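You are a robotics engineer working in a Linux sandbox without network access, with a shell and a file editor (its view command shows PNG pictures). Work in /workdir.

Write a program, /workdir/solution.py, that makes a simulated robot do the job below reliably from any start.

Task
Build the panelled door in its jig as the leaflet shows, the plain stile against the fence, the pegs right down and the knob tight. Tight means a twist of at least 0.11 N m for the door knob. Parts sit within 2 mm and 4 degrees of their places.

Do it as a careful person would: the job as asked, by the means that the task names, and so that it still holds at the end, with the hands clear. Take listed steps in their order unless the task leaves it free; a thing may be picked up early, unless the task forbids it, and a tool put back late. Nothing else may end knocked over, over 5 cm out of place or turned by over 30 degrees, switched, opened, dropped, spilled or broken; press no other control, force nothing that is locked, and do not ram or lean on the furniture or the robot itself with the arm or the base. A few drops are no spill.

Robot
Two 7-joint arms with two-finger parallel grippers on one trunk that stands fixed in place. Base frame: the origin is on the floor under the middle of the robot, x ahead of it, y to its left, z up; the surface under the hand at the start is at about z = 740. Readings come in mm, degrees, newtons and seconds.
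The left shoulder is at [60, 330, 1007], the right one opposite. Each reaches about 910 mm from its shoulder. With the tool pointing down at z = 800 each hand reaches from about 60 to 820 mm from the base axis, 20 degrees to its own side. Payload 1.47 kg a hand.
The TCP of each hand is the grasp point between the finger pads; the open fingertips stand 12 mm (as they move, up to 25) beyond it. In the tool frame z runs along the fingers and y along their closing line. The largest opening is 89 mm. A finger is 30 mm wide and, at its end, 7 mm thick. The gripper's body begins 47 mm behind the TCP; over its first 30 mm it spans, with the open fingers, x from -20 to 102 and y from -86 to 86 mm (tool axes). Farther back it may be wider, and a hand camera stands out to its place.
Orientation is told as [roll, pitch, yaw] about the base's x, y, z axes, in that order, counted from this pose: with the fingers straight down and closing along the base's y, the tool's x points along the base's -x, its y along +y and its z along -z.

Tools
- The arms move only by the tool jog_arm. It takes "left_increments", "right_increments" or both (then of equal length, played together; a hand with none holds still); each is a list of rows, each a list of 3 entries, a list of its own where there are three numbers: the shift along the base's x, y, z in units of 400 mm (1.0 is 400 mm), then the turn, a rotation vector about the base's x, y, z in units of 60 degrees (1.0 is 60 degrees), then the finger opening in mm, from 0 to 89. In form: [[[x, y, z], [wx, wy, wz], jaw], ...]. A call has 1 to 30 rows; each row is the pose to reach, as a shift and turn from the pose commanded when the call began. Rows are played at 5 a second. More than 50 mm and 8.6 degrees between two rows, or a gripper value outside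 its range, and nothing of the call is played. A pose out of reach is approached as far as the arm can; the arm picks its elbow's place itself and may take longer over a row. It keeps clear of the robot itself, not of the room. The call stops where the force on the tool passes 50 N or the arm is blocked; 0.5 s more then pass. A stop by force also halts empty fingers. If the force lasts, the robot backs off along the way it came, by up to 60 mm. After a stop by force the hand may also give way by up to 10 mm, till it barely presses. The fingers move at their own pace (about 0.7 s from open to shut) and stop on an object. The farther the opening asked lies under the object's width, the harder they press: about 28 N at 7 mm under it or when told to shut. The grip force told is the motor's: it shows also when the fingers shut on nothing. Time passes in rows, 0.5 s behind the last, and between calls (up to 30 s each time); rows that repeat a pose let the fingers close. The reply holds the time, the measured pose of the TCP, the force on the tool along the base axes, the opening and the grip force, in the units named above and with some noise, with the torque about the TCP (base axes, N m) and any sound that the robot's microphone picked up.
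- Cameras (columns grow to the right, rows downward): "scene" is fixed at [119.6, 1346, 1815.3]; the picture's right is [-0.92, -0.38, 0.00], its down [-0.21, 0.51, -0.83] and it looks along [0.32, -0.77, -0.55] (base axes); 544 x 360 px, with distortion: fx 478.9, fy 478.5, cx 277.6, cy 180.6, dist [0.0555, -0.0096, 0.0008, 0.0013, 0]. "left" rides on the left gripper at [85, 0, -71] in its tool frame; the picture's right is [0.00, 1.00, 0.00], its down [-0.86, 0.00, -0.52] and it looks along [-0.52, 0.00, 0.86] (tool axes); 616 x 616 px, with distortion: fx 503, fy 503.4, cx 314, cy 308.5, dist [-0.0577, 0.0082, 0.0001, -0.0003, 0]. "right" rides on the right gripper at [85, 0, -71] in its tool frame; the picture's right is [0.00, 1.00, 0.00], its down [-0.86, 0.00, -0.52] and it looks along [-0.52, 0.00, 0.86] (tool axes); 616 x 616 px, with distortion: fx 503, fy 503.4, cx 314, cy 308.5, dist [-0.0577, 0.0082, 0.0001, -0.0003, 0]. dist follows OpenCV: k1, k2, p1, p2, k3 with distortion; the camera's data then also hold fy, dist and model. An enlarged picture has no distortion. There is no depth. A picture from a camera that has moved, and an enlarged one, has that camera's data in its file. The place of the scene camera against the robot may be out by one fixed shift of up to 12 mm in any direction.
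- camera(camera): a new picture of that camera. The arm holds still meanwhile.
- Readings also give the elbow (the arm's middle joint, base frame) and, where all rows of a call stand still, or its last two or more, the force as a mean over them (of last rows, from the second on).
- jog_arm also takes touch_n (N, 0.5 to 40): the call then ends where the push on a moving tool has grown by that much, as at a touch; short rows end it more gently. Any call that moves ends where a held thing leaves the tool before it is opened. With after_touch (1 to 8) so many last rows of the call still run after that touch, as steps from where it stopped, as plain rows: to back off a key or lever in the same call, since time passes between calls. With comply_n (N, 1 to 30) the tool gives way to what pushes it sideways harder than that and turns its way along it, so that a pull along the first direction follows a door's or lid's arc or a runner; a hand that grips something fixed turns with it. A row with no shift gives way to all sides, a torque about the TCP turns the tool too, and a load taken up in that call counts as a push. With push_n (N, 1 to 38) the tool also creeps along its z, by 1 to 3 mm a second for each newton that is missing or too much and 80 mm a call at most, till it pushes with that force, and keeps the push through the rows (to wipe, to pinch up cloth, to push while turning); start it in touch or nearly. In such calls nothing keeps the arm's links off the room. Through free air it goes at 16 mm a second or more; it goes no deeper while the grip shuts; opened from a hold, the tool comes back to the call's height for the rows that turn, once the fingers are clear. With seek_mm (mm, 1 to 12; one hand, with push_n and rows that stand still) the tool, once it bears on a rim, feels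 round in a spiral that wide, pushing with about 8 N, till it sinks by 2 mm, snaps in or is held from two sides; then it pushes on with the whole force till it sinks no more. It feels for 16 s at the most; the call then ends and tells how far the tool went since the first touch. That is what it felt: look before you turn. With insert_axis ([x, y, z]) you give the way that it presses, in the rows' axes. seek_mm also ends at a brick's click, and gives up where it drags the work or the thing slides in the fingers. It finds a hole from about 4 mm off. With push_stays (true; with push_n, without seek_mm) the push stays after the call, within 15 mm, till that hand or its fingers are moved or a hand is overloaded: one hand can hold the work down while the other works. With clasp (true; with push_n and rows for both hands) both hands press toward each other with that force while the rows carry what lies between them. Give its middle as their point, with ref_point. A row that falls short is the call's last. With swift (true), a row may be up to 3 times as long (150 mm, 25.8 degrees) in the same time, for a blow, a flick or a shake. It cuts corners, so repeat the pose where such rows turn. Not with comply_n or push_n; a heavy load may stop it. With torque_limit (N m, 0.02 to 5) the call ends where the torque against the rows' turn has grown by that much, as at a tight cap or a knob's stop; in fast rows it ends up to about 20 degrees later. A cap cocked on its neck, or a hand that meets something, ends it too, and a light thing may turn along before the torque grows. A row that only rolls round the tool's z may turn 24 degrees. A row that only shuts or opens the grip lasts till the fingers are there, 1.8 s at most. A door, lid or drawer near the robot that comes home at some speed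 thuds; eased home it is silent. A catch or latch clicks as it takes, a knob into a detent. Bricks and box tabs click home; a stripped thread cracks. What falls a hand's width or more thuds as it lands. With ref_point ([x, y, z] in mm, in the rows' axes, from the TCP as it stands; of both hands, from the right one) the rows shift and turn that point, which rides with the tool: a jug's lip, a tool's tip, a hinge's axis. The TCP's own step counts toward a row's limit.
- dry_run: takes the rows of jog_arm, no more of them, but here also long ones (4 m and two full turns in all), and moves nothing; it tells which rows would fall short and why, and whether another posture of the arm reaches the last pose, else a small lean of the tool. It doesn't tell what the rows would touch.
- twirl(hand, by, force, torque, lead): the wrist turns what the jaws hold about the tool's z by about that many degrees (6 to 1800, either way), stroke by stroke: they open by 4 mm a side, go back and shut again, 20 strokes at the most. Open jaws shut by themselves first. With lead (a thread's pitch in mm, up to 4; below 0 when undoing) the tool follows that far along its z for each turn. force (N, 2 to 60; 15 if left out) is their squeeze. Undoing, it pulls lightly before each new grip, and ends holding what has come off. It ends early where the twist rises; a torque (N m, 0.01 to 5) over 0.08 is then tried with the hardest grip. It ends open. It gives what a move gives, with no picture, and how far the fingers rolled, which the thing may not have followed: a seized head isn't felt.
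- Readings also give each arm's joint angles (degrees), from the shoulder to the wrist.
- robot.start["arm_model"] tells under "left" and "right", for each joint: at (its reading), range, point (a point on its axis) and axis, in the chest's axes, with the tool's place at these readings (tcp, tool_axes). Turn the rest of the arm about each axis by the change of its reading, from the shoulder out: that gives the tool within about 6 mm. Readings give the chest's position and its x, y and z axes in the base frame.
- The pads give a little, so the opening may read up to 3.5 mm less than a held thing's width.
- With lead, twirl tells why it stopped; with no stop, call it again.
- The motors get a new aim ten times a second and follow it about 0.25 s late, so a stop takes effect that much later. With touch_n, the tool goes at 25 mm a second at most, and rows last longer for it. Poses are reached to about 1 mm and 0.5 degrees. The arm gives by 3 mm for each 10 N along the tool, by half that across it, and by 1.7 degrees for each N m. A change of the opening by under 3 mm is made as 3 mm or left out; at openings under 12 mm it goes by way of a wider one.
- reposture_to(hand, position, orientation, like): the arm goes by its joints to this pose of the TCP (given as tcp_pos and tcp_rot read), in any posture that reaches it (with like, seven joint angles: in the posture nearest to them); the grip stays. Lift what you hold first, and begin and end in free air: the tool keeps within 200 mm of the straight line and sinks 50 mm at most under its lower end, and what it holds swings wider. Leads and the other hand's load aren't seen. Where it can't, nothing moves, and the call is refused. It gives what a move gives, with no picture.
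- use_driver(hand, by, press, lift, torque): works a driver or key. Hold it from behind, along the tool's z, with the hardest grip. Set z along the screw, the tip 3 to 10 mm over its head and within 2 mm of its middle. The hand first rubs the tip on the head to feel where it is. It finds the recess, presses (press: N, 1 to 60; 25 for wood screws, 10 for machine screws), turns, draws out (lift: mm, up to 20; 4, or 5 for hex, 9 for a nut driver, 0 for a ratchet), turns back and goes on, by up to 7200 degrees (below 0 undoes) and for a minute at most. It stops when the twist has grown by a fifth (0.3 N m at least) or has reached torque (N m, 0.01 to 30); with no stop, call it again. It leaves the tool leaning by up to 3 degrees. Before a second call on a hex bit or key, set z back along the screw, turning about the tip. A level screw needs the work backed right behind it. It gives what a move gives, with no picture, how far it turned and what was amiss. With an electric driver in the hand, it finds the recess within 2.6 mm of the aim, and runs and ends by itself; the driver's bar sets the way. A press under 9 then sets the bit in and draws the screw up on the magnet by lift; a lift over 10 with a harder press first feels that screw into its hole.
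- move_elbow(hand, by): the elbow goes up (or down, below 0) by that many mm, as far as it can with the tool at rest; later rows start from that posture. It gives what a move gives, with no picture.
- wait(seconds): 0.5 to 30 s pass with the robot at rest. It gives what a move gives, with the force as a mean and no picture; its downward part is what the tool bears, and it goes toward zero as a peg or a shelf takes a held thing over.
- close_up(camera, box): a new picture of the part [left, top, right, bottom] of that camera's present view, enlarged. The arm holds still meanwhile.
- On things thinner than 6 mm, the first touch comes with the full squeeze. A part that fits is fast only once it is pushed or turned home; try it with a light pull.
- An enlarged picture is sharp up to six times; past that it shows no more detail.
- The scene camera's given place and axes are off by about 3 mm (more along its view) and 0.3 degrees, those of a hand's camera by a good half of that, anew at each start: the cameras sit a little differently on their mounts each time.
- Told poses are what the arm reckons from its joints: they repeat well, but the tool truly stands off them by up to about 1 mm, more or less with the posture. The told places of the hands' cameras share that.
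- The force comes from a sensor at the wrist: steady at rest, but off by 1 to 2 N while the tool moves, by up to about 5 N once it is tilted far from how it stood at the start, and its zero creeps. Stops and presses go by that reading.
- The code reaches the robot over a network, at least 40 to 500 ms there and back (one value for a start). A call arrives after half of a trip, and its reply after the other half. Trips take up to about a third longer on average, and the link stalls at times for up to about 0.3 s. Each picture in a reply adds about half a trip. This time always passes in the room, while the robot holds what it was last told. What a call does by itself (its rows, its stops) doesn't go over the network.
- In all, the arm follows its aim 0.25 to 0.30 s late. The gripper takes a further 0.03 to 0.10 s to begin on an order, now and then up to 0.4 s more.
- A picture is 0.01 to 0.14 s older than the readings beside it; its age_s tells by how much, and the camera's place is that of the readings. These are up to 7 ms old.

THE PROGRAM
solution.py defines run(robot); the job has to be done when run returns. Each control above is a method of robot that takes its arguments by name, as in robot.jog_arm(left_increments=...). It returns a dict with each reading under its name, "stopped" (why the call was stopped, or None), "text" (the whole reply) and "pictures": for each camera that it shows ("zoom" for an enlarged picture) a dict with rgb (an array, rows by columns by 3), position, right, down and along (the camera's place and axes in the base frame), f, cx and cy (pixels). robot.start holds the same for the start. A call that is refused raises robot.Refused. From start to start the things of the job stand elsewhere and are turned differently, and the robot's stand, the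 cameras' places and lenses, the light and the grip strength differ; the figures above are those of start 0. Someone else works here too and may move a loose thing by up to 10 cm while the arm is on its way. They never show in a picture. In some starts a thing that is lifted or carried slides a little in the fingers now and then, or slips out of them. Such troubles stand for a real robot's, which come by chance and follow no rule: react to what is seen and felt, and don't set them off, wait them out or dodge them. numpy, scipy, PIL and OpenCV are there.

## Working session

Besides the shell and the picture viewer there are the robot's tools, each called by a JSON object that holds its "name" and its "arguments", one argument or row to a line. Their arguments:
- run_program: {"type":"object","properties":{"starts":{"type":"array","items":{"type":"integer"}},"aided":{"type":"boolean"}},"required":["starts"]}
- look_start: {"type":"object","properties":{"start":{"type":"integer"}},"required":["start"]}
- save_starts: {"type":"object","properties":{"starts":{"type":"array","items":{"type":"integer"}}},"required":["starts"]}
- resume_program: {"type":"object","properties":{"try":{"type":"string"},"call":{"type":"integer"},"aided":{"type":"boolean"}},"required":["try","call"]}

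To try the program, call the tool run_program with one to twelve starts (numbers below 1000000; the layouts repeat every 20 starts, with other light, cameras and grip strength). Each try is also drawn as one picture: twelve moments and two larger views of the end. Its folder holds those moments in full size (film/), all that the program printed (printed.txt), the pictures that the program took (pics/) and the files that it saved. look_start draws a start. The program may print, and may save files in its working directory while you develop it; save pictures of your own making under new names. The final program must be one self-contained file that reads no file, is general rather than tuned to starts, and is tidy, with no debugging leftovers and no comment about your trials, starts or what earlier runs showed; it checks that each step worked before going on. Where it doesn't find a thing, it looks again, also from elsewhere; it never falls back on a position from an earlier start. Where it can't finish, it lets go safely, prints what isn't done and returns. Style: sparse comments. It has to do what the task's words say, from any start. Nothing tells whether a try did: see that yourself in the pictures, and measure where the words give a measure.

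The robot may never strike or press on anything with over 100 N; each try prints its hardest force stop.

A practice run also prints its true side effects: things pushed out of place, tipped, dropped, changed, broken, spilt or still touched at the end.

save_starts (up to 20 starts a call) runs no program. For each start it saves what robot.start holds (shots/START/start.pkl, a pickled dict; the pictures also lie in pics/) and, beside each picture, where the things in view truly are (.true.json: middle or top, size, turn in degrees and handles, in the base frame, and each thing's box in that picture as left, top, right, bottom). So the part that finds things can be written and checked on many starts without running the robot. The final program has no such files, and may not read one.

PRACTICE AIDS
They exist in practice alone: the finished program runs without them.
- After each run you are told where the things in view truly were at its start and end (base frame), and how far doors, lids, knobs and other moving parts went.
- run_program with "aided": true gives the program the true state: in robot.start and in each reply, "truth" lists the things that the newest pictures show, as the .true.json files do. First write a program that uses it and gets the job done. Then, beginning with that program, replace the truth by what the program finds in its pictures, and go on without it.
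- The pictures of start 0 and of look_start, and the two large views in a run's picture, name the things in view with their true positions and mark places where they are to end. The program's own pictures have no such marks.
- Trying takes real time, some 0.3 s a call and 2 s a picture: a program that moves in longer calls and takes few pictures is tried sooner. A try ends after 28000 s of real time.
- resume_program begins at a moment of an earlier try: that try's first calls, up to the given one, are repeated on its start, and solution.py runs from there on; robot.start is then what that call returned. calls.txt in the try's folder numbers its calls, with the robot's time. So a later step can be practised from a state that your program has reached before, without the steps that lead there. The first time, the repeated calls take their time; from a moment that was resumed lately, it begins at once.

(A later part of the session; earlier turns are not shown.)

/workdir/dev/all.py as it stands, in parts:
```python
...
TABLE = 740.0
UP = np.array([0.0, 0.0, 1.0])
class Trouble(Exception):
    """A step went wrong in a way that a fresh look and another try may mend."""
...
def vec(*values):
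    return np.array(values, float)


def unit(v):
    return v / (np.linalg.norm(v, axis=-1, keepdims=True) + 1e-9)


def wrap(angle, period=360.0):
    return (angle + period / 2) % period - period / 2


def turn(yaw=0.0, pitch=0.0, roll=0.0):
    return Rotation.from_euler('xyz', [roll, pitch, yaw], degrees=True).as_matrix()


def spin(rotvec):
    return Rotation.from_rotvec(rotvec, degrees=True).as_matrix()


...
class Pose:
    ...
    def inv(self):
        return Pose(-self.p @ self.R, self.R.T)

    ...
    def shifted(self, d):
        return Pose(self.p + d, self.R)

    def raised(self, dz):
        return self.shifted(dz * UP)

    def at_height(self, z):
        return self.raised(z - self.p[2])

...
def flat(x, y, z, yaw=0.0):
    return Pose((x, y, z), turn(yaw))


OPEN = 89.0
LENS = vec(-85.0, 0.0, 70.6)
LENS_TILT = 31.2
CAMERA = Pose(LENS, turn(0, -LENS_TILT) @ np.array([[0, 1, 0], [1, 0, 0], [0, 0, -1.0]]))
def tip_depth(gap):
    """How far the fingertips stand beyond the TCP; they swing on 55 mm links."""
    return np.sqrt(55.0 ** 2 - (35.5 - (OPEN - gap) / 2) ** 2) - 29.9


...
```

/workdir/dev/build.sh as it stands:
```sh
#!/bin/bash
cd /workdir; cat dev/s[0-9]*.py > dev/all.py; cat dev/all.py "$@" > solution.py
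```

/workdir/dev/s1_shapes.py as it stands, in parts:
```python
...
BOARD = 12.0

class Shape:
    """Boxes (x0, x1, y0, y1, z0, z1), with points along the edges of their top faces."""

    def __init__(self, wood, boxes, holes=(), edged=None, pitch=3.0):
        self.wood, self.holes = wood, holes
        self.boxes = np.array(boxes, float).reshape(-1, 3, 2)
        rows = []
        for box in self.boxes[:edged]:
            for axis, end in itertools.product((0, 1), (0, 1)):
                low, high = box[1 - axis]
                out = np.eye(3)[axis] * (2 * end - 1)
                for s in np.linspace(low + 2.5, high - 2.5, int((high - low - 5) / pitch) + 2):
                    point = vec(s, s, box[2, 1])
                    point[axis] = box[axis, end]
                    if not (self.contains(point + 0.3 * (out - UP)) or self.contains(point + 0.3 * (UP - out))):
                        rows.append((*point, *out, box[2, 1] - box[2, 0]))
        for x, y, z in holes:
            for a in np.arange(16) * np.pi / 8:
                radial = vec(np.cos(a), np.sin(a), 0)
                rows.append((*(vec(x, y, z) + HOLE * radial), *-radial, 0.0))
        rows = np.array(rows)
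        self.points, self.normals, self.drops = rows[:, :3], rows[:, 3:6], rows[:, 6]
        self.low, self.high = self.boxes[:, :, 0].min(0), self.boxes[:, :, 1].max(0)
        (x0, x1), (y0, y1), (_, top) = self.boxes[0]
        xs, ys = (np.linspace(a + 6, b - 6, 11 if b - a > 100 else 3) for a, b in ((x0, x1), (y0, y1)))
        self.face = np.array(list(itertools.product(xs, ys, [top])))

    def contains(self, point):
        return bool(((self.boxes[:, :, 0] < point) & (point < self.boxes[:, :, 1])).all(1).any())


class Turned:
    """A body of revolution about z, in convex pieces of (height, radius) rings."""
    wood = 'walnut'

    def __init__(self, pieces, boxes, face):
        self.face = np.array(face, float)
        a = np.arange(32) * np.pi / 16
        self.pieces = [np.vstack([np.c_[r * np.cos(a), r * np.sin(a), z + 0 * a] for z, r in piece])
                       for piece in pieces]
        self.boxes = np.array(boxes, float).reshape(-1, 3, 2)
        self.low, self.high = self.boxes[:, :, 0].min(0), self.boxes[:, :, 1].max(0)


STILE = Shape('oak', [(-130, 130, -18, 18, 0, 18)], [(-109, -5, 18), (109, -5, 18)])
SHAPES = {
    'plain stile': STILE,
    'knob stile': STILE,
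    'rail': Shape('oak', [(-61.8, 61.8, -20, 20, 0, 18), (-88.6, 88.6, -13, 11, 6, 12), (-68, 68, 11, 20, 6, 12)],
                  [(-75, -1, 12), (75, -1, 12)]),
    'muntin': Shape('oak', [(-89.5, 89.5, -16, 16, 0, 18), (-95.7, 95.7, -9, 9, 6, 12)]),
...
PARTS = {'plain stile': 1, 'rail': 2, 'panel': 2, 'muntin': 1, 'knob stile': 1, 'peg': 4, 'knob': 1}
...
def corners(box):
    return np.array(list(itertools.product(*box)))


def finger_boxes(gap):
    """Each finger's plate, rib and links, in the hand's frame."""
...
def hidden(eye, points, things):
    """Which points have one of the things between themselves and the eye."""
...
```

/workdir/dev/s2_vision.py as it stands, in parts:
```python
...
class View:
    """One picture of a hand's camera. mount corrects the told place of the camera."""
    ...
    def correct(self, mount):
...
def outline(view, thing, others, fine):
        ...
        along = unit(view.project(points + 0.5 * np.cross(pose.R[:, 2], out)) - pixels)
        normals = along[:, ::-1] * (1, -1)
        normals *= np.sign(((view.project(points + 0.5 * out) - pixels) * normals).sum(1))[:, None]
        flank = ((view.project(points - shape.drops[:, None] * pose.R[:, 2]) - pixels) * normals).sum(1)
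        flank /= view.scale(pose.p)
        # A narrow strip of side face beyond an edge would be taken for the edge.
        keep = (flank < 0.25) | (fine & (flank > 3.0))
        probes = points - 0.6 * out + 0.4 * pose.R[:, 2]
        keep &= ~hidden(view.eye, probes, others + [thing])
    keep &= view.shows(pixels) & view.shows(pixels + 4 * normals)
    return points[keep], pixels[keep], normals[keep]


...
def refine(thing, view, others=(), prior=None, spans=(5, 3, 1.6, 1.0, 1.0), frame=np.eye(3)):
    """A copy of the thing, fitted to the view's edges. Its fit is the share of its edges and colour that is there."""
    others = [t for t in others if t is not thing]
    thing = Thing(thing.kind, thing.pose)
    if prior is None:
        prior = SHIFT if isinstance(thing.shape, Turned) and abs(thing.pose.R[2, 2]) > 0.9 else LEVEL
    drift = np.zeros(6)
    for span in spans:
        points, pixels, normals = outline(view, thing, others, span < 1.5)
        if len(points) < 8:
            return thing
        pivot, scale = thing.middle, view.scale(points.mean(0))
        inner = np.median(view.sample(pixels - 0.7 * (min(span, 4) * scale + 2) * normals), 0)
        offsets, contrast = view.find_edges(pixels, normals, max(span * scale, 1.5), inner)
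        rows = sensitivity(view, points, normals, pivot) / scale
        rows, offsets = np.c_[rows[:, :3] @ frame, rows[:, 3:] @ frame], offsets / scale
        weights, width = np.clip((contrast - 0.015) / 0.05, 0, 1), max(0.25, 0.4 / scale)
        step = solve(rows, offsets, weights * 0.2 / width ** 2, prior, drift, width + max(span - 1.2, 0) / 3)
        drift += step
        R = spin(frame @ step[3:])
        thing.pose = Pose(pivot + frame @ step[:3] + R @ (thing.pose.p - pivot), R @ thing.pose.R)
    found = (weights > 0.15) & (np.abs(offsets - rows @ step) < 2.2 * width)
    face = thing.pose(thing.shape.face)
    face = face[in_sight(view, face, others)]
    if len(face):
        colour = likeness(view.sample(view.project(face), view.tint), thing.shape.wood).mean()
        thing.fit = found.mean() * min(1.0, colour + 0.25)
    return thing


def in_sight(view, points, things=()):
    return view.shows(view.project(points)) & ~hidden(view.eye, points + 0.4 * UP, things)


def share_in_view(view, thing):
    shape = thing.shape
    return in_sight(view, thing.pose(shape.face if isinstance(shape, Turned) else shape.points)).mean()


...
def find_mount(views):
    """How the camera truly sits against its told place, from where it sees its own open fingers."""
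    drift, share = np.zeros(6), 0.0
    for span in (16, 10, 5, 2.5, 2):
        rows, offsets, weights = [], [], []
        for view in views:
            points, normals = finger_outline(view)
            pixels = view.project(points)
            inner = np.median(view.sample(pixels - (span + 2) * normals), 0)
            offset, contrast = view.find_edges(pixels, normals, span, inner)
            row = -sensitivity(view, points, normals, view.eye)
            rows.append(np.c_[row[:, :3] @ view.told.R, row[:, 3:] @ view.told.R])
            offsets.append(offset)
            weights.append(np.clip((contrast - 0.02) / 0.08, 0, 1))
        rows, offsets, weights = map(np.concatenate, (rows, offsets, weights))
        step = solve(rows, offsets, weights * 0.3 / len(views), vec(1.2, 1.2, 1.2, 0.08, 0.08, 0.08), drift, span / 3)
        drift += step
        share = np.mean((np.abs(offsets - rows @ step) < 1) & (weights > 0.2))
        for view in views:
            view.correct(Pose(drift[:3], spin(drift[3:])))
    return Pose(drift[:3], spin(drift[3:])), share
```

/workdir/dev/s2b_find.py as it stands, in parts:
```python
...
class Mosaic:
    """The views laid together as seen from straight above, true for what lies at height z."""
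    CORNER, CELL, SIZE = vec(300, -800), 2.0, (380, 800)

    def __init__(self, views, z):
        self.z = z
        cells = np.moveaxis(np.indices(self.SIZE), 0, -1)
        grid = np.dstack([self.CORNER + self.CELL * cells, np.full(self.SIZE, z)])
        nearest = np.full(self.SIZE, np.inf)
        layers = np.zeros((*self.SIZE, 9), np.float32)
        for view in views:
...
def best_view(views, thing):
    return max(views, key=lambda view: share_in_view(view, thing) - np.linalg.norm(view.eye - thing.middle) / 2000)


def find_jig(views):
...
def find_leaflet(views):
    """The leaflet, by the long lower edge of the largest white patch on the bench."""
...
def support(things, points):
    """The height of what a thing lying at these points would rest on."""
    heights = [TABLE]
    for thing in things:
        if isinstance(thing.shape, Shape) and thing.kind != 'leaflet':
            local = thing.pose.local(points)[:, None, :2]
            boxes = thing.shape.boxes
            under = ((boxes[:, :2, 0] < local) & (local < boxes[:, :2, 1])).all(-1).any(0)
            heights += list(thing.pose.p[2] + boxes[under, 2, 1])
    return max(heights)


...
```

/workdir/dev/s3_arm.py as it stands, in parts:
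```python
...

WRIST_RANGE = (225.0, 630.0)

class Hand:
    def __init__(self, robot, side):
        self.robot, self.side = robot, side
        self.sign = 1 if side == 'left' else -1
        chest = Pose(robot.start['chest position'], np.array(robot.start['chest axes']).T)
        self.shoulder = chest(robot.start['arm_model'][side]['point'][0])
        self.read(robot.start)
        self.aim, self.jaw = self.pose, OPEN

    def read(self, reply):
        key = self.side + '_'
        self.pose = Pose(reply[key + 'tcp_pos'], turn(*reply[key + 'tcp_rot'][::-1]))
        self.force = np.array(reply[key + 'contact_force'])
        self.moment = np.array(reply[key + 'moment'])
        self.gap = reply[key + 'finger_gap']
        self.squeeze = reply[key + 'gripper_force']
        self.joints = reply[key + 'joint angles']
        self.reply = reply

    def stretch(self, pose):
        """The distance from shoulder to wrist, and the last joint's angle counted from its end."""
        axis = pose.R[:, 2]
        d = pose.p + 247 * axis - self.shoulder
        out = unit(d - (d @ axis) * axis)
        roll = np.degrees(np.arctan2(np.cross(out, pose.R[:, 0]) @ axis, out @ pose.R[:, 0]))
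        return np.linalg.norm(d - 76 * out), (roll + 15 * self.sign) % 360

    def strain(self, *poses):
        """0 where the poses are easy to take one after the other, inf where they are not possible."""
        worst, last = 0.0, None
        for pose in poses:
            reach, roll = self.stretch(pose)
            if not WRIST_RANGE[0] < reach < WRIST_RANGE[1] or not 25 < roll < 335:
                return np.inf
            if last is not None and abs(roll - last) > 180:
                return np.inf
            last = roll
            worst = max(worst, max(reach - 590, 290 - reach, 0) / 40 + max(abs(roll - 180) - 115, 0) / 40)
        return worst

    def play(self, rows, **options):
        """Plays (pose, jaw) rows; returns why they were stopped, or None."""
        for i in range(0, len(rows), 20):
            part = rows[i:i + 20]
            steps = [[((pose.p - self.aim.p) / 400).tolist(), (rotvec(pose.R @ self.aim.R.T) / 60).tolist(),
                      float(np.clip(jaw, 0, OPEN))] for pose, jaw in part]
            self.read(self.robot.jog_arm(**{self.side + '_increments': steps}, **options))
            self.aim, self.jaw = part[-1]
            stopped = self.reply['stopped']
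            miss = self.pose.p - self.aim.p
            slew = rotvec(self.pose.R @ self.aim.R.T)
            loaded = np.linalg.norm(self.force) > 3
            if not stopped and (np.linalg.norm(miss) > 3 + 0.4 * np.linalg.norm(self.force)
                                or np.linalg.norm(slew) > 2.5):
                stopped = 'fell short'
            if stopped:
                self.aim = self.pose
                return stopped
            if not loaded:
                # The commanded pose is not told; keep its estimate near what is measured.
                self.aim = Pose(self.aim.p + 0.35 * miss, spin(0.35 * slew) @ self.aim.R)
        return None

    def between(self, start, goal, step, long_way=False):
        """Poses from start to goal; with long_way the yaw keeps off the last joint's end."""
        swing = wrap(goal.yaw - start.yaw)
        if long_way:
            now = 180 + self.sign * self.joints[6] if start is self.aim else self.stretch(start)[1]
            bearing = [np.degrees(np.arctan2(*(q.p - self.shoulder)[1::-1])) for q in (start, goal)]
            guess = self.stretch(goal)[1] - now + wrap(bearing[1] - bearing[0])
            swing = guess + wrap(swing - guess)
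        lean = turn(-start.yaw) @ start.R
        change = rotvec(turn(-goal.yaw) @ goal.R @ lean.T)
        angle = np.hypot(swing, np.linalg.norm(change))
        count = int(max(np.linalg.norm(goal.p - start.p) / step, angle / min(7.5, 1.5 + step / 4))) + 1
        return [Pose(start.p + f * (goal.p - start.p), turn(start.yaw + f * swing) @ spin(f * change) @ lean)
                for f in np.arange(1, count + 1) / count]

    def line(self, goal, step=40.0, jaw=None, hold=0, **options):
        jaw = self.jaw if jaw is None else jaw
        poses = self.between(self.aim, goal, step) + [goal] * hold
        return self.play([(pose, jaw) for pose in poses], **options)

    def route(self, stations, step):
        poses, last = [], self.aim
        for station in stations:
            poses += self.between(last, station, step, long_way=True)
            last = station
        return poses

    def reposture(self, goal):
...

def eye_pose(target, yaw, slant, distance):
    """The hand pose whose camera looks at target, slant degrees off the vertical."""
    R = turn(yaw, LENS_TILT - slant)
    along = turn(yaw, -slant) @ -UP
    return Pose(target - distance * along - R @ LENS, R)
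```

```bash
cd /workdir; python3 - <<'E'
s=open('dev/s3_arm.py').read()
s=s.replace("WRIST_RANGE = (225.0, 630.0)","WRIST_RANGE = (125.0, 630.0)").replace("290 - reach, 0)","200 - reach, 0)")
s=s.replace("""        self.aim, self.jaw = self.pose, OPEN

""","""        self.aim, self.jaw = self.pose, OPEN
        self.held = self.grip = None
        self.parked = False
        view = View(robot.start['pictures'][side], self.pose, self.gap)
        self.first_views, self.green = [view], view.green
        self.mount = find_mount(self.first_views)

    def look(self):
        view = View(self.robot.camera(camera=self.side)['pictures'][self.side], self.pose, self.gap, self.mount, self.green)
        self.green = view.green
        if len(self.first_views) < 4 and self.gap > OPEN - 1:
            self.first_views.append(view)
            self.mount = find_mount(self.first_views)
        return view

""")
s=s.replace("""        for i in range(0, len(rows), 20):
""","""        self.parked = False
        for i in range(0, len(rows), 20):
""")
s=s.replace('''def eye_pose(target''','''def eye_pose(target''')
s+='''BODY = np.array([(-22, 22, -86, 86, 47, 77), (-104, -60, -48, 48, 52, 100), (-90, 50, -60, 60, 77, 150),
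                 (-55, 55, -55, 55, 150, 300)], float).reshape(-1, 3, 2)


def hand_boxes(gap):
    return np.vstack([finger_boxes(gap), BODY])


def lowest(pose, boxes):
    return pose.p[2] + (boxes.mean(2) @ pose.R[2] - np.ptp(boxes, axis=2) / 2 @ np.abs(pose.R[2])).min()


class Solids:
    """The things' boxes, to keep clear of."""

    def __init__(self, things):
        self.centres = np.vstack([np.full(3, 1e5)] + [t.pose(t.shape.boxes.mean(2)) for t in things])
        self.halves = np.vstack([np.ones(3)] + [np.ptp(t.shape.boxes, axis=2) / 2 for t in things])
        self.axes = np.array([np.eye(3)] + [t.pose.R for t in things for _ in t.shape.boxes])

    def clearance(self, pose, boxes):
        """The least gap between these boxes, placed at pose, and the things'."""
        half = np.ptp(boxes, axis=2) / 2
        between = self.centres - pose(boxes.mean(2))[:, None]
        cross = np.abs(pose.R.T @ self.axes)
        mine = np.abs(between @ pose.R) - half[:, None] - np.einsum('mij,mj->mi', cross, self.halves)
        theirs = np.abs(np.einsum('nmi,mij->nmj', between, self.axes)) - self.halves - np.einsum('mij,ni->nmj', cross, half)
        return np.maximum(mine, theirs).max(2).min()


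def in_picture(pose, points):
    """The share of the points that a hand at this pose would see past its open fingers."""
    q = (pose * CAMERA).local(points)
    u, v = np.abs(q[:, 0] / q[:, 2]), q[:, 1] / q[:, 2]
    return np.mean((u < 0.56) & (np.abs(v) < 0.56) & ((v < 0.13) | (u < 0.28)))


'''
open('dev/s3_arm.py','w').write(s)
s=open('dev/s2_vision.py').read()
s=s.replace("    drift, share = np.zeros(6), 0.0\n    for span in (16, 10, 5, 2.5, 2):\n        rows, offsets, weights = [], [], []\n        for view in views:\n","    drift = np.zeros(6)\n    for view in views:\n        view.correct(Pose())\n    for span in (16, 10, 5, 2.5, 2):\n        rows, offsets, weights = [], [], []\n        for view in views:\n")
s=s.replace("        share = np.mean((np.abs(offsets - rows @ step) < 1) & (weights > 0.2))\n","").replace("    return Pose(drift[:3], spin(drift[3:])), share","    return Pose(drift[:3], spin(drift[3:]))")
s=s.replace("""        keep &= ~hidden(view.eye, probes, others + [thing])
""","""        keep &= ~hidden(view.eye, probes, others + [thing])
        for other in others:
            keep &= ~other.shape.contains(other.pose.local(points + 2 * out - 1.5 * pose.R[:, 2]))
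""")
open('dev/s2_vision.py','w').write(s)
s=open('dev/s1_shapes.py').read()
s=s.replace('''class Shape:
    """Boxes (x0, x1, y0, y1, z0, z1), with points along the edges of their top faces."""

    def __init__(self, wood, boxes, holes=(), edged=None, pitch=3.0):
        self.wood, self.holes = wood, holes
        self.boxes = np.array(boxes, float).reshape(-1, 3, 2)
''','''class Shape:
    """A thing's material and its boxes (x0, x1, y0, y1, z0, z1)."""

    def __init__(self, wood, boxes):
        self.wood = wood
        self.boxes = np.array(boxes, float).reshape(-1, 3, 2)
        self.low, self.high = self.boxes[:, :, 0].min(0), self.boxes[:, :, 1].max(0)

    def contains(self, points):
        points = np.asarray(points)[..., None, :]
        return ((self.boxes[:, :, 0] < points) & (points < self.boxes[:, :, 1])).all(-1).any(-1)


class Flat(Shape):
    """With points on its main face, and along the upper edges of its first boxes and holes."""

    def __init__(self, wood, boxes, holes=(), edged=None, pitch=3.0):
        super().__init__(wood, boxes)
        self.holes = holes
''')
s=s.replace("""        self.low, self.high = self.boxes[:, :, 0].min(0), self.boxes[:, :, 1].max(0)
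        (x0, x1)""","""        (x0, x1)""")
s=s.replace("""
    def contains(self, point):
        return bool(((self.boxes[:, :, 0] < point) & (point < self.boxes[:, :, 1])).all(1).any())
""","")
s=s.replace('''class Turned:
    """A body of revolution about z, in convex pieces of (height, radius) rings."""
    wood = 'walnut'

    def __init__(self, pieces, boxes, face):
''','''class Turned(Shape):
    """A body of revolution about z, in convex pieces of (height, radius) rings."""

    def __init__(self, pieces, boxes, face):
        super().__init__('walnut', boxes)
''')
s=s.replace("""                       for piece in pieces]
        self.boxes = np.array(boxes, float).reshape(-1, 3, 2)
        self.low, self.high = self.boxes[:, :, 0].min(0), self.boxes[:, :, 1].max(0)
""","""                       for piece in pieces]
""")
s=s.replace("STILE = Shape(","STILE = Flat(").replace("': Shape(","': Flat(")
open('dev/s1_shapes.py','w').write(s)
s=open('dev/s2b_find.py').read()
s=s.replace("isinstance(thing.shape, Shape)","isinstance(thing.shape, Flat)").replace("vec(300, -800), 2.0, (380, 800)","vec(160, -800), 2.0, (450, 800)")
open('dev/s2b_find.py','w').write(s)
E
cat > dev/s4_bench.py <<'E'
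# ---------------------------------------------------------------- looking, travelling and handling

WIDTH = {'plain stile': 36, 'knob stile': 36, 'rail': 40, 'muntin': 32, 'panel': 58, 'peg': 10, 'knob': 30}
HOVER = 55.0


class Grip:
    """A way to take a thing: the hand's pose in the thing's frame, and the opening to come down with."""

    def __init__(self, pose, opening, cost):
        self.pose, self.opening, self.cost = pose, opening, cost


def grip_pose(kind, along, yaw, pitch, level):
    """The fingertips' lowest corner stands level mm over the thing's underside."""
    tip, lean = tip_depth(WIDTH[kind]), np.radians(pitch)
    pad = vec(along, 0, level + 16 * abs(np.sin(lean)))
    R = turn(yaw, pitch)
    return Pose(pad + tip * R[:, 2], R)


def grips(thing):
    kind, found = thing.kind, []
    if kind == 'peg':
        options = itertools.product([0], range(0, 360, 15), (0, 15, -15), (24, 29))
    elif kind == 'knob':
        options = itertools.product([0], range(0, 360, 15), (0, 15, -15), (13,))
    else:
        reach = int(thing.shape.boxes[0, 0, 1] - 25) // 16 * 16
        levels = (2, 5, 7.5) if kind == 'panel' else (2.5, 6.5, 10.5, 14)
        options = itertools.product(range(-reach, reach + 1, 16), (0, 180), (0, 10, -10, 20, -20), levels)
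    for along, yaw, pitch, level in options:
        shallow = (level / 7) ** 2 if isinstance(thing.shape, Flat) else level / 5
        for play, price in ((12, 0), (6, 1.0)):
            found.append(Grip(grip_pose(kind, along, yaw, pitch, level), WIDTH[kind] + play,
                              (along / 55) ** 2 + abs(pitch) / 12 + shallow + price))
    return sorted(found, key=lambda grip: grip.cost)


class Bench:
    """What lies where, and the two hands that work on it."""

    def __init__(self, robot):
        self.robot = robot
        self.hands = [Hand(robot, 'left'), Hand(robot, 'right')]
        self.things, self.jig = [], None

    def others(self, *these):
        return [thing for thing in self.things if thing not in these]

    def loose(self, *kinds):
        return [thing for thing in self.things if thing.kind in (kinds or PARTS) and not thing.built]

    def missing(self):
        return [kind for kind, count in PARTS.items() if sum(t.kind == kind for t in self.things) < count]

    # Travelling

    def clear_height(self, hand, pose, jaw):
        """The pose, raised if need be till the hand and its load pass over everything on the bench."""
        top = max([TABLE + 30] + [t.pose(corners(np.c_[t.shape.low, t.shape.high]))[:, 2].max()
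                                  for t in self.others(hand.held) if t.kind != 'leaflet'])
        under = min(lowest(pose, hand_boxes(gap)) for gap in (jaw, hand.jaw)) - 8
        if hand.held:
            under = min(under, lowest(pose * hand.grip.inv(), hand.held.shape.boxes))
        return pose.raised(max(0, top + 10 - under))

    def passes(self, hand, poses, jaw):
        tall = Solids([t for t in self.things if t.kind == 'leaflet'])
        boxes = hand_boxes(max(jaw, hand.jaw))
        return all(tall.clearance(pose, boxes) > 6 and
                   (not hand.held or tall.clearance(pose * hand.grip.inv(), hand.held.shape.boxes) > 6) for pose in poses)

    def travel(self, hand, goal, jaw=None):
        """Up, across and down to goal, round the leaflet."""
        other = self.hands[hand is self.hands[0]]
        if not other.parked and (goal.p[1] * hand.sign < 260 or other.pose.p[1] * other.sign < 150):
            self.park(other)
        self.go(hand, goal, hand.jaw if jaw is None else jaw)

    def go(self, hand, goal, jaw):
        step = 30.0 if hand.held else 45.0
        for _ in range(2):
            up, over = (self.clear_height(hand, pose, jaw) for pose in (hand.aim, goal))
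            for back_up, back_over in sorted(itertools.product((0, 70, 150, 240), repeat=2), key=sum):
                vias = [pose.shifted(-back * unit((pose.p - hand.shoulder * (1, 0.5, 0)) * (1, 0.3, 0)))
                        for pose, back in ((up, back_up), (over, back_over)) if back]
                rise = hand.between(hand.aim, up, 20.0) if up.p[2] > hand.aim.p[2] + 1 else []
                across = hand.route(up, vias + [over], step)
                if self.passes(hand, across[1:-1], jaw) and hand.can_follow(across):
                    down = hand.between(over, goal, 20.0) if over.p[2] > goal.p[2] + 1 else []
                    stopped = hand.play([(pose, hand.jaw) for pose in rise] + [(pose, jaw) for pose in across + down + [goal]])
                    break
            else:
                stopped = 'no way'
            self.check_load(hand)
            if not stopped:
                return
            log('go', hand.side, stopped, hand.pose, goal, hand.joints)
            hand.line(hand.aim.at_height(max(hand.aim.p[2], min(hand.aim.p[2] + 100, TABLE + 260))))
            hand.reposture(Pose((430, 300 * hand.sign, TABLE + 280), turn(goal.yaw)))
            self.check_load(hand)
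        raise Trouble('the %s arm cannot get there' % hand.side)

    def park(self, hand):
        self.go(hand, flat(400, 480 * hand.sign, TABLE + 300, 150 * hand.sign), OPEN)
        hand.parked = True

    def check_load(self, hand):
        if hand.held and (hand.squeeze < 5 or abs(hand.gap - WIDTH[hand.held.kind]) > 5):
            lost, hand.held = hand.held, None
            self.things.remove(lost)
            raise Trouble('the %s slipped out of the fingers' % lost.kind)

    # Looking

    def look_at(self, points, hands=None, least=230.0, avoid=None):
        """A picture of the points from as nearly overhead as is easy."""
        points = np.asarray(points, float)
        centre = (points.min(0) + points.max(0)) / 2
        solids, boxes, options = Solids(self.things), hand_boxes(OPEN), []
        for hand, yaw, slant, distance in itertools.product(hands or self.hands, range(0, 360, 30), (0, 10, 22),
                                                            least * vec(1, 1.2, 1.45, 1.8)):
            pose = eye_pose(centre, yaw, slant + 5, distance, 6)
            cost = (hand.strain(pose) + slant / 14 + distance / 90 + 25 * (1 - in_picture(pose, points))
                    + abs(hand.stretch(pose)[1] - hand.stretch(hand.aim)[1]) / 250
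                    + np.linalg.norm(pose.p - hand.aim.p) / 600)
            if avoid is not None:
                cost += max(0, 110 - np.linalg.norm((pose(LENS) - avoid.eye)[:2])) / 15
            options.append((cost, len(options), hand, pose))
        for cost, _, hand, pose in sorted(options):
            if np.isfinite(cost) and solids.clearance(pose, boxes) > 15:
                self.travel(hand, pose, OPEN)
                return hand.look()
        raise Trouble('there is no way to look at that place')

    def look_down(self, x, y):
        hand = self.hands[y < 0]
        poses = [eye_pose(vec(x, y, TABLE), yaw, slant, 540) for slant in (0, 10, 20) for yaw in (180, 90 * hand.sign)]
        self.travel(hand, min(poses, key=lambda pose: hand.strain(pose) + poses.index(pose) / 2), OPEN)
        return hand.look()

    def survey(self):
        """Goes over the whole bench, row by row, till everything is found."""
        views = [hand.first_views[0] for hand in self.hands] if self.jig is None else []
        middle = 0 if self.jig is None else self.jig.pose.p[1]
        for x in (570, 400, 720):
            views += [self.look_down(x, middle + y) for y in (480, 160, -480, -160)]
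            if self.jig is None:
                self.jig = find_jig(views)
                self.things += [self.jig] if self.jig else []
            if not any(t.kind == 'leaflet' for t in self.things):
                self.things += filter(None, [find_leaflet(views)])
            if self.jig:
                self.take_in(views)
                if not self.missing():
                    return

    def take_in(self, views):
        """Brings what is known up to date with these views."""
        for thing in self.loose():
            view = best_view(views, thing)
            if share_in_view(view, thing, self.others(thing)) > 0.9:
                seen = refine(thing, view, self.things)
                if seen.fit > 0.55:
                    thing.pose = seen.pose
                else:
                    self.things.remove(thing)
        for finder, sort in ((find_flat, Flat), (find_turned, Turned)):
            kinds = [kind for kind in self.missing() if isinstance(SHAPES[kind], sort)]
            if sort is Flat and kinds and not any(t.kind == 'rack' for t in self.things):
                kinds.append('rack')
            for thing in finder(views, kinds, self.things) if kinds else []:
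                if sum(t.kind == thing.kind for t in self.things) < PARTS.get(thing.kind, thing.fit > 0.7):
                    self.things.append(thing)
                    log('found', thing, '%.2f' % thing.fit)

    def search(self, near):
        """Looks for what is missing: around that point from two sides, then everywhere."""
        around = near * (1, 1, 0) + [(x, y, TABLE + 15) for x in (-130, 0, 130) for y in (-130, 0, 130)]
        views = [self.look_at(around, least=330)]
        views.append(self.look_at(around, least=330, avoid=views[0]))
        self.take_in(views)
        if self.missing():
            self.survey()

    # Handling

    def cost_at(self, hand, pose, grip, solids):
        """How awkward it is to come down on a thing that lies at pose."""
        at = pose * grip.pose
        cost = hand.strain(at, at.raised(HOVER))
        if np.isfinite(cost):
            boxes = hand_boxes(grip.opening)
            if lowest(at, BODY) < TABLE + 12 or lowest(at, boxes) < TABLE + 1.2:
                return np.inf
            room = solids.clearance(at, boxes)
            if room < 1.2 or min(solids.clearance(at.raised(dz), boxes) for dz in (20, HOVER)) < 1.2:
                return np.inf
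            cost += max(0, 8 - solids.clearance(at.raised(6), boxes)) / 3 + max(0, 2 - room)
        return cost

    def plan(self, thing, goals, hands=None, choices=None):
        """The easiest (cost, hand, grip, goal) that takes the thing to one of the goals."""
        solids = Solids(self.others(thing))
        best = (np.inf, None, None, None)
        for grip in choices or grips(thing):
            if grip.cost >= best[0]:
                break
            for hand in hands or self.hands:
                first = grip.cost + self.cost_at(hand, thing.pose, grip, solids)
                roll = hand.stretch(thing.pose * grip.pose)[1]
                for goal in goals:
                    cost = first + abs(hand.stretch(goal * grip.pose)[1] - roll) / 250 if first < best[0] else np.inf
                    if cost < best[0]:
                        cost += self.cost_at(hand, goal, grip, solids)
                        if cost < best[0]:
                            best = (cost, hand, grip, goal)
        return best

    def take(self, hand, thing, grip, recheck=True):
        """Comes down on the thing and grips it."""
        self.travel(hand, (thing.pose * grip.pose).raised(HOVER), OPEN)
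        if recheck:
            seen = refine(thing, hand.look(), self.things, spans=(5, 3, 1.6, 1, 1))
            shift = np.linalg.norm(seen.middle - thing.middle)
            log('take', thing.kind, hand.side, 'fit %.2f shift %.1f' % (seen.fit, shift), grip.pose, grip.opening)
            if seen.fit < 0.5 or shift > 7:
                self.things.remove(thing)
                raise Trouble('the %s is not where it was' % thing.kind)
            thing.pose = seen.pose
        at = thing.pose * grip.pose
        hand.line(at.raised(38), jaw=grip.opening, hold=2)
        stopped = hand.line(at, step=5.0, touch_n=4.0)
        if stopped and hand.pose.p[2] > at.p[2] + 1.5:
            raise Trouble('the fingers came down on something: %s %s %s' % (stopped, hand.pose, at))
        hand.line(hand.aim, jaw=max(WIDTH[thing.kind] - 10, 0))
        hand.held = thing
        self.check_load(hand)
        # The fingers have centred it between them.
        seat = hand.pose.inv() * thing.pose
        hand.grip = Pose(seat.p * (1, 0, 1), grip.pose.R.T).inv()

    def release(self, hand, opening):
        thing, hand.held = hand.held, None
        thing.pose = hand.pose * hand.grip.inv()
        hand.line(hand.aim, jaw=opening, hold=1)

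    def set_down(self, hand, goal, opening):
        """Lowers what the hand holds till it is borne, and lets go."""
        at = goal * hand.grip
        self.travel(hand, at.raised(12))
        stopped = hand.line(at.raised(-3), step=2.5, touch_n=3.5)
        self.check_load(hand)
        log('set', hand.held.kind, stopped and stopped[:12], np.round(hand.pose.p - at.p, 1), hand.force)
        thing = hand.held
        self.release(hand, opening)
        thing.pose = Pose(goal.p + (hand.pose.p - at.p) * (1, 1, 0), goal.R)


E
cat > dev/s5_door.py <<'E'
# ---------------------------------------------------------------- the door

# In the leaflet's order: each part, its place (x, y, yaw) in the jig, and its x where it is set down
# and up to which it can be slid in the fingers.
FRAME = [('plain stile', -18, 0, -90, -62, -56), ('rail', -98, 110, 0, -131, -98), ('rail', -98, -110, 180, -131, -98),
         ('panel', -59, 0, 90, -222, -160), ('muntin', -98, 0, 90, -210, -150), ('panel', -137, 0, 90, -222, -167),
         ('knob stile', -178, 0, 90, -212, -207)]


class Door(Bench):

    def look_at_jig(self, hands=None):
        """Refits the jig and all that lies on it in one picture."""
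        view = self.look_at(self.jig.pose([(x, y, 12) for x in (15, -100, -190, -235) for y in (-140, 0, 140)
                                          if x > -200 or not y]), hands, least=280)
        seen = refine(self.jig, view, self.things)
        log('jig', seen, '%.2f' % seen.fit)
        if seen.fit > 0.5:
            move, self.jig.pose = seen.pose * self.jig.pose.inv(), seen.pose
            for thing in self.things:
                if thing.built:
                    thing.pose = move * thing.pose
        for thing in self.things:
            if thing.built and isinstance(thing.shape, Flat):
                seen = refine(thing, view, self.things, spans=(3, 1.6, 1, 1))
                log('   built', self.jig.pose.inv() * seen.pose, seen.kind, '%.2f' % seen.fit)
                if seen.fit > 0.5:
                    thing.pose = seen.pose
        return view

    def fit_part(self, kind, x, y, yaw, start, held_to):
        place = flat(x, y, 0, yaw)
        halves = (0, 180) if kind in ('panel', 'muntin') else (0,)
        goals = [self.jig.pose * flat(start, y, 0, yaw + half) for half in halves]
        (cost, hand, grip, goal), part = min(((self.plan(part, goals), part) for part in self.loose(kind)), key=lambda o: o[0][0])
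        log('PLAN', kind, cost, hand.side, grip.pose)
        self.take(hand, part, grip)
        self.set_down(hand, goal, grip.opening)
        view = self.look_at_jig()
        seen = refine(part, view, self.things)
        part.pose = seen.pose
        local = self.jig.pose.inv() * part.pose
        log('staged', local, '%.2f' % seen.fit)
        yaw = min((yaw + half for half in halves), key=lambda a: abs(wrap(a - local.yaw)))
        if kind != 'plain stile':
            goal = self.jig.pose * flat(held_to, y, 0, yaw)
            cost, hand, grip, goal = self.plan(part, [self.jig.pose * flat(start, y, 0, yaw)])
            self.take(hand, part, grip, recheck=False)
            hand.line(self.jig.pose * flat(start, y, 0, yaw) * hand.grip, step=2)
            for xx in np.arange(start + 4, held_to + 3.9, 4):
                at = self.jig.pose * flat(min(xx, held_to), y, -0.7, yaw) * hand.grip
                stopped = hand.line(at, step=2.1, touch_n=8)
                log('  slide', self.jig.pose.inv() * hand.pose * hand.grip.inv(), hand.force, hand.moment, stopped and stopped[:10])
                if stopped:
                    break
            self.release(hand, grip.opening)
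            part.pose = part.pose.at_height(TABLE + BOARD)
        if kind != 'rail':
            self.push(part, x)
        part.pose = self.jig.pose * flat(x, y, 0, yaw)
        part.built = True
        self.look_at_jig()

    def push(self, part, x):
        now = self.jig.pose.local(part.pose.p)[0]
        half = WIDTH[part.kind] / 2
        solids, options = Solids(self.others(part)), []
        for hand, yaw, pitch in itertools.product(self.hands, (0, 180), (0, 8, 16)):
            R = turn(0, -pitch) @ turn(yaw)
            lean = np.radians(pitch)
            tip = lambda at: self.jig.pose * Pose(vec(at - half - 16 * np.cos(lean), 0, 2 + 16 * np.sin(lean)) + tip_depth(OPEN) * R[:, 2], R)
            first, last = tip(now - 7), tip(x + 2)
            room = min(solids.clearance(pose, hand_boxes(OPEN)) for pose in (first, last, first.raised(30)))
            options.append((hand.strain(first, last) + pitch / 8 + (room < 1.5) * 100, len(options), hand, first, last, tip(x)))
        cost, _, hand, first, last, home = min(options)
        self.travel(hand, first.raised(22), OPEN)
        stopped = hand.line(first, step=5, touch_n=4)
        log('push', hand.side, cost, first, stopped)
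        stopped = hand.line(last, step=3, touch_n=12)
        log('pushed', np.round(self.jig.pose.R.T @ (hand.pose.p - home.p), 1), hand.force, hand.moment, stopped and stopped[:10])
        hand.line(hand.aim.shifted(-5 * self.jig.pose.R[:, 0]), step=3)

    def build(self):
        self.survey()
        for step in FRAME:
            self.fit_part(*step)


def run(robot):
    Door(robot).build()
E
cat > tmp/x.py <<'E'


def log(*a):
    print(*a)
np.set_printoptions(suppress=True, precision=2)
E
python3 - <<'E'
s=open('/workdir/dev/s3_arm.py').read()
s=s.replace('''    def route(self, stations, step):
        poses, last = [], self.aim
''','''    def can_follow(self, poses):
        return all(WRIST_RANGE[0] - 5 < self.stretch(pose)[0] < WRIST_RANGE[1] + 8 for pose in poses)

    def route(self, start, stations, step):
        poses, last = [], start
''')
s=s.replace("now = 180 + self.sign * self.joints[6] if start is self.aim else self.stretch(start)[1]","now = self.stretch(start)[1]\n            if np.linalg.norm((start.p - self.aim.p)[:2]) < 1:\n                now += 360 * round((180 + self.sign * self.joints[6] - now) / 360)")
s=s.replace('''def eye_pose(target, yaw, slant, distance):
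    """The hand pose whose camera looks at target, slant degrees off the vertical."""
    R = turn(yaw, LENS_TILT - slant)
    along = turn(yaw, -slant) @ -UP
''','''def eye_pose(target, yaw, slant, distance, high=0.0):
    """The hand pose whose camera looks slant degrees off the vertical, with target high degrees above its middle."""
    R = turn(yaw, LENS_TILT - slant)
    along = turn(yaw, high - slant) @ -UP
''')
open('/workdir/dev/s3_arm.py','w').write(s)
s=open('/workdir/dev/s2_vision.py').read()
s=s.replace('''def share_in_view(view, thing):
    shape = thing.shape
    return in_sight(view, thing.pose(shape.face if isinstance(shape, Turned) else shape.points)).mean()''','''def share_in_view(view, thing, others=()):
    points = thing.pose(thing.shape.face if isinstance(thing.shape, Turned) else thing.shape.points)
    return in_sight(view, points, [t for t in others if t.kind != 'rack']).mean()''')
open('/workdir/dev/s2_vision.py','w').write(s)
E
dev/build.sh tmp/x.py; python3 -c "import solution"
```

```text
(no output)
```

{"name": "run_program", "arguments": {
  "starts": [2],
  "aided": true
}}

```text
start 2: the program ran to its end; ended at 401 s after 225 calls; force stops 0; side effects: none; picture: runs/013_start2/film.png
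truly, at the start (base frame, mm): plain stile middle [620.0, 257.0, 749.0], turned -179.0 degrees; knob stile middle [578.0, -153.0, 755.0], turned -6.0 degrees; muntin middle [659.0, -420.0, 749.0], turned 179.0 degrees; door rail middle [613.0, 352.0, 749.0], turned 81.0 degrees; door panel middle [687.0, 480.0, 748.0], turned 166.0 degrees; door rail middle [654.0, -234.0, 749.0], turned -92.0 degrees; door panel middle [640.0, -316.0, 748.0], turned 0.0 degrees; walnut peg middle [556.0, 537.0, 760.0], turned -125.0 degrees; walnut peg middle [480.0, 420.0, 764.0], turned -90.0 degrees; walnut peg middle [480.0, 380.0, 764.0], turned -90.0 degrees; walnut peg middle [480.0, 340.0, 764.0], turned -90.0 degrees; door knob middle [490.0, -267.0, 754.0], turned 59.0 degrees
truly, at the end (base frame, mm): plain stile middle [685.0, 49.0, 761.0], turned -90.0 degrees; knob stile middle [516.0, 47.0, 774.0], turned 86.0 degrees; muntin middle [606.0, 48.0, 761.0], turned -90.0 degrees; door rail middle [605.0, 159.0, 761.0], turned 90.0 degrees; door panel middle [645.0, 49.0, 761.0], turned 90.0 degrees; door rail middle [605.0, -62.0, 762.0], turned -90.0 degrees; door panel middle [567.0, 50.0, 761.0], turned 90.0 degrees; walnut peg middle [556.0, 537.0, 760.0], turned -125.0 degrees; walnut peg middle [480.0, 340.0, 764.0], turned -90.0 degrees; door knob middle [490.0, -267.0, 754.0], turned 59.0 degrees; leaflet middle [896.0, -49.0, 873.0], turned -101.0 degrees
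tilt 0.1) [-2.2 -0.2  5. ] [-0.04  0.07 -0.03] None
  slide (-178.5, 0.7, -0.3 | yaw -90.2, tilt 0.1) [-0.9  0.7  3.9] [-0.09  0.08  0.01] None
  slide (-174.9, 1.1, -0.1 | yaw -90.1, tilt 0.1) [-1.7 -0.4  5.2] [0.   0.11 0.  ] None
  slide (-171.4, 0.9, -0.2 | yaw -90.1, tilt 0.1) [-1.2  0.6  3.1] [-0.02  0.02 -0.01] None
  slide (-167.8, 1.1, -0.1 | yaw -90.1, tilt 0.1) [-1.   0.8  3. ] [-0.04  0.03 -0.04] None
push left 0.0 (482.8, 49.4, 766.1 | yaw -180.0, tilt 0.0) None
pushed [ 1.4 -0.5 -0.2] [-0.6  0.  -0.2] [ 0.02 -0.04 -0.01] None
jig jig (703.2, 49.1, 752.0 | yaw -0.1, tilt 0.0) 1.00
   built (-58.5, 0.0, -0.0 | yaw 89.9, tilt 0.0) panel 0.00
   built (-17.9, -0.5, -0.0 | yaw -90.0, tilt 0.0) plain stile 0.84
   built (-136.9, 0.0, -0.0 | yaw -90.0, tilt 0.0) panel 0.98
   built (-95.5, 0.0, -0.0 | yaw -88.7, tilt 0.0) muntin 0.33
   built (-95.9, 110.6, -0.0 | yaw -0.5, tilt 0.0) rail 0.57
   built (-98.6, -110.9, -0.0 | yaw -179.9, tilt 0.0) rail 0.97
PLAN knob stile 0.42237567538856213 right (0.0, 0.0, 26.9 | yaw 180.0, tilt 0.0)
take knob stile right fit 1.00 shift 0.4 (0.0, 0.0, 26.9 | yaw 180.0, tilt 0.0) 48
set knob stile stopped in r [-0.   0.6 10.4] [ 0.7 -0.1 -1. ]
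jig jig (702.9, 49.3, 752.0 | yaw -0.1, tilt 0.0) 1.00
   built (-58.5, 0.0, -0.0 | yaw 89.9, tilt 0.0) panel 0.00
   built (-18.0, -0.9, -0.0 | yaw -90.0, tilt 0.0) plain stile 0.58
   built (-137.0, 0.0, -0.0 | yaw -89.9, tilt 0.0) panel 0.95
   built (-98.3, 0.0, 0.0 | yaw -90.6, tilt 0.0) muntin 0.37
   built (-95.7, 110.3, -0.0 | yaw -0.6, tilt 0.0) rail 0.56
   built (-98.4, -110.7, -0.0 | yaw -179.9, tilt 0.0) rail 1.00
staged (-214.8, -0.6, 0.0 | yaw 91.8, tilt 0.0) 0.63
  slide (-208.5, 0.7, -0.1 | yaw 90.3, tilt 0.1) [-0.9  0.   2.6] [0.19 0.1  0.06] None
  slide (-207.0, 0.4, -0.1 | yaw 90.2, tilt 0.0) [-0.6  0.4  2.4] [0.17 0.07 0.04] None
push left 0.0 (454.9, 49.7, 766.1 | yaw 179.9, tilt 0.0) None
pushed [-10.6  -0.8  -0.4] [-1.1  0.  -0.8] [-0.01  0.01 -0.05] stopped in
jig jig (703.0, 49.5, 752.0 | yaw -0.1, tilt 0.0) 1.00
   built (-58.5, 0.0, -0.0 | yaw 89.9, tilt 0.0) panel 0.00
   built (-17.8, -0.6, -0.0 | yaw -90.0, tilt 0.0) plain stile 0.91
   built (-137.0, 0.0, -0.0 | yaw -89.9, tilt 0.0) panel 0.00
   built (-176.2, -0.7, -0.0 | yaw 89.9, tilt 0.0) knob stile 0.11
   built (-95.6, 0.0, -0.0 | yaw -89.0, tilt 0.0) muntin 0.33
   built (-95.6, 109.5, -0.0 | yaw -0.1, tilt 0.0) rail 0.86
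   built (-98.3, -112.0, -0.0 | yaw -179.5, tilt 0.0) rail 0.96
```

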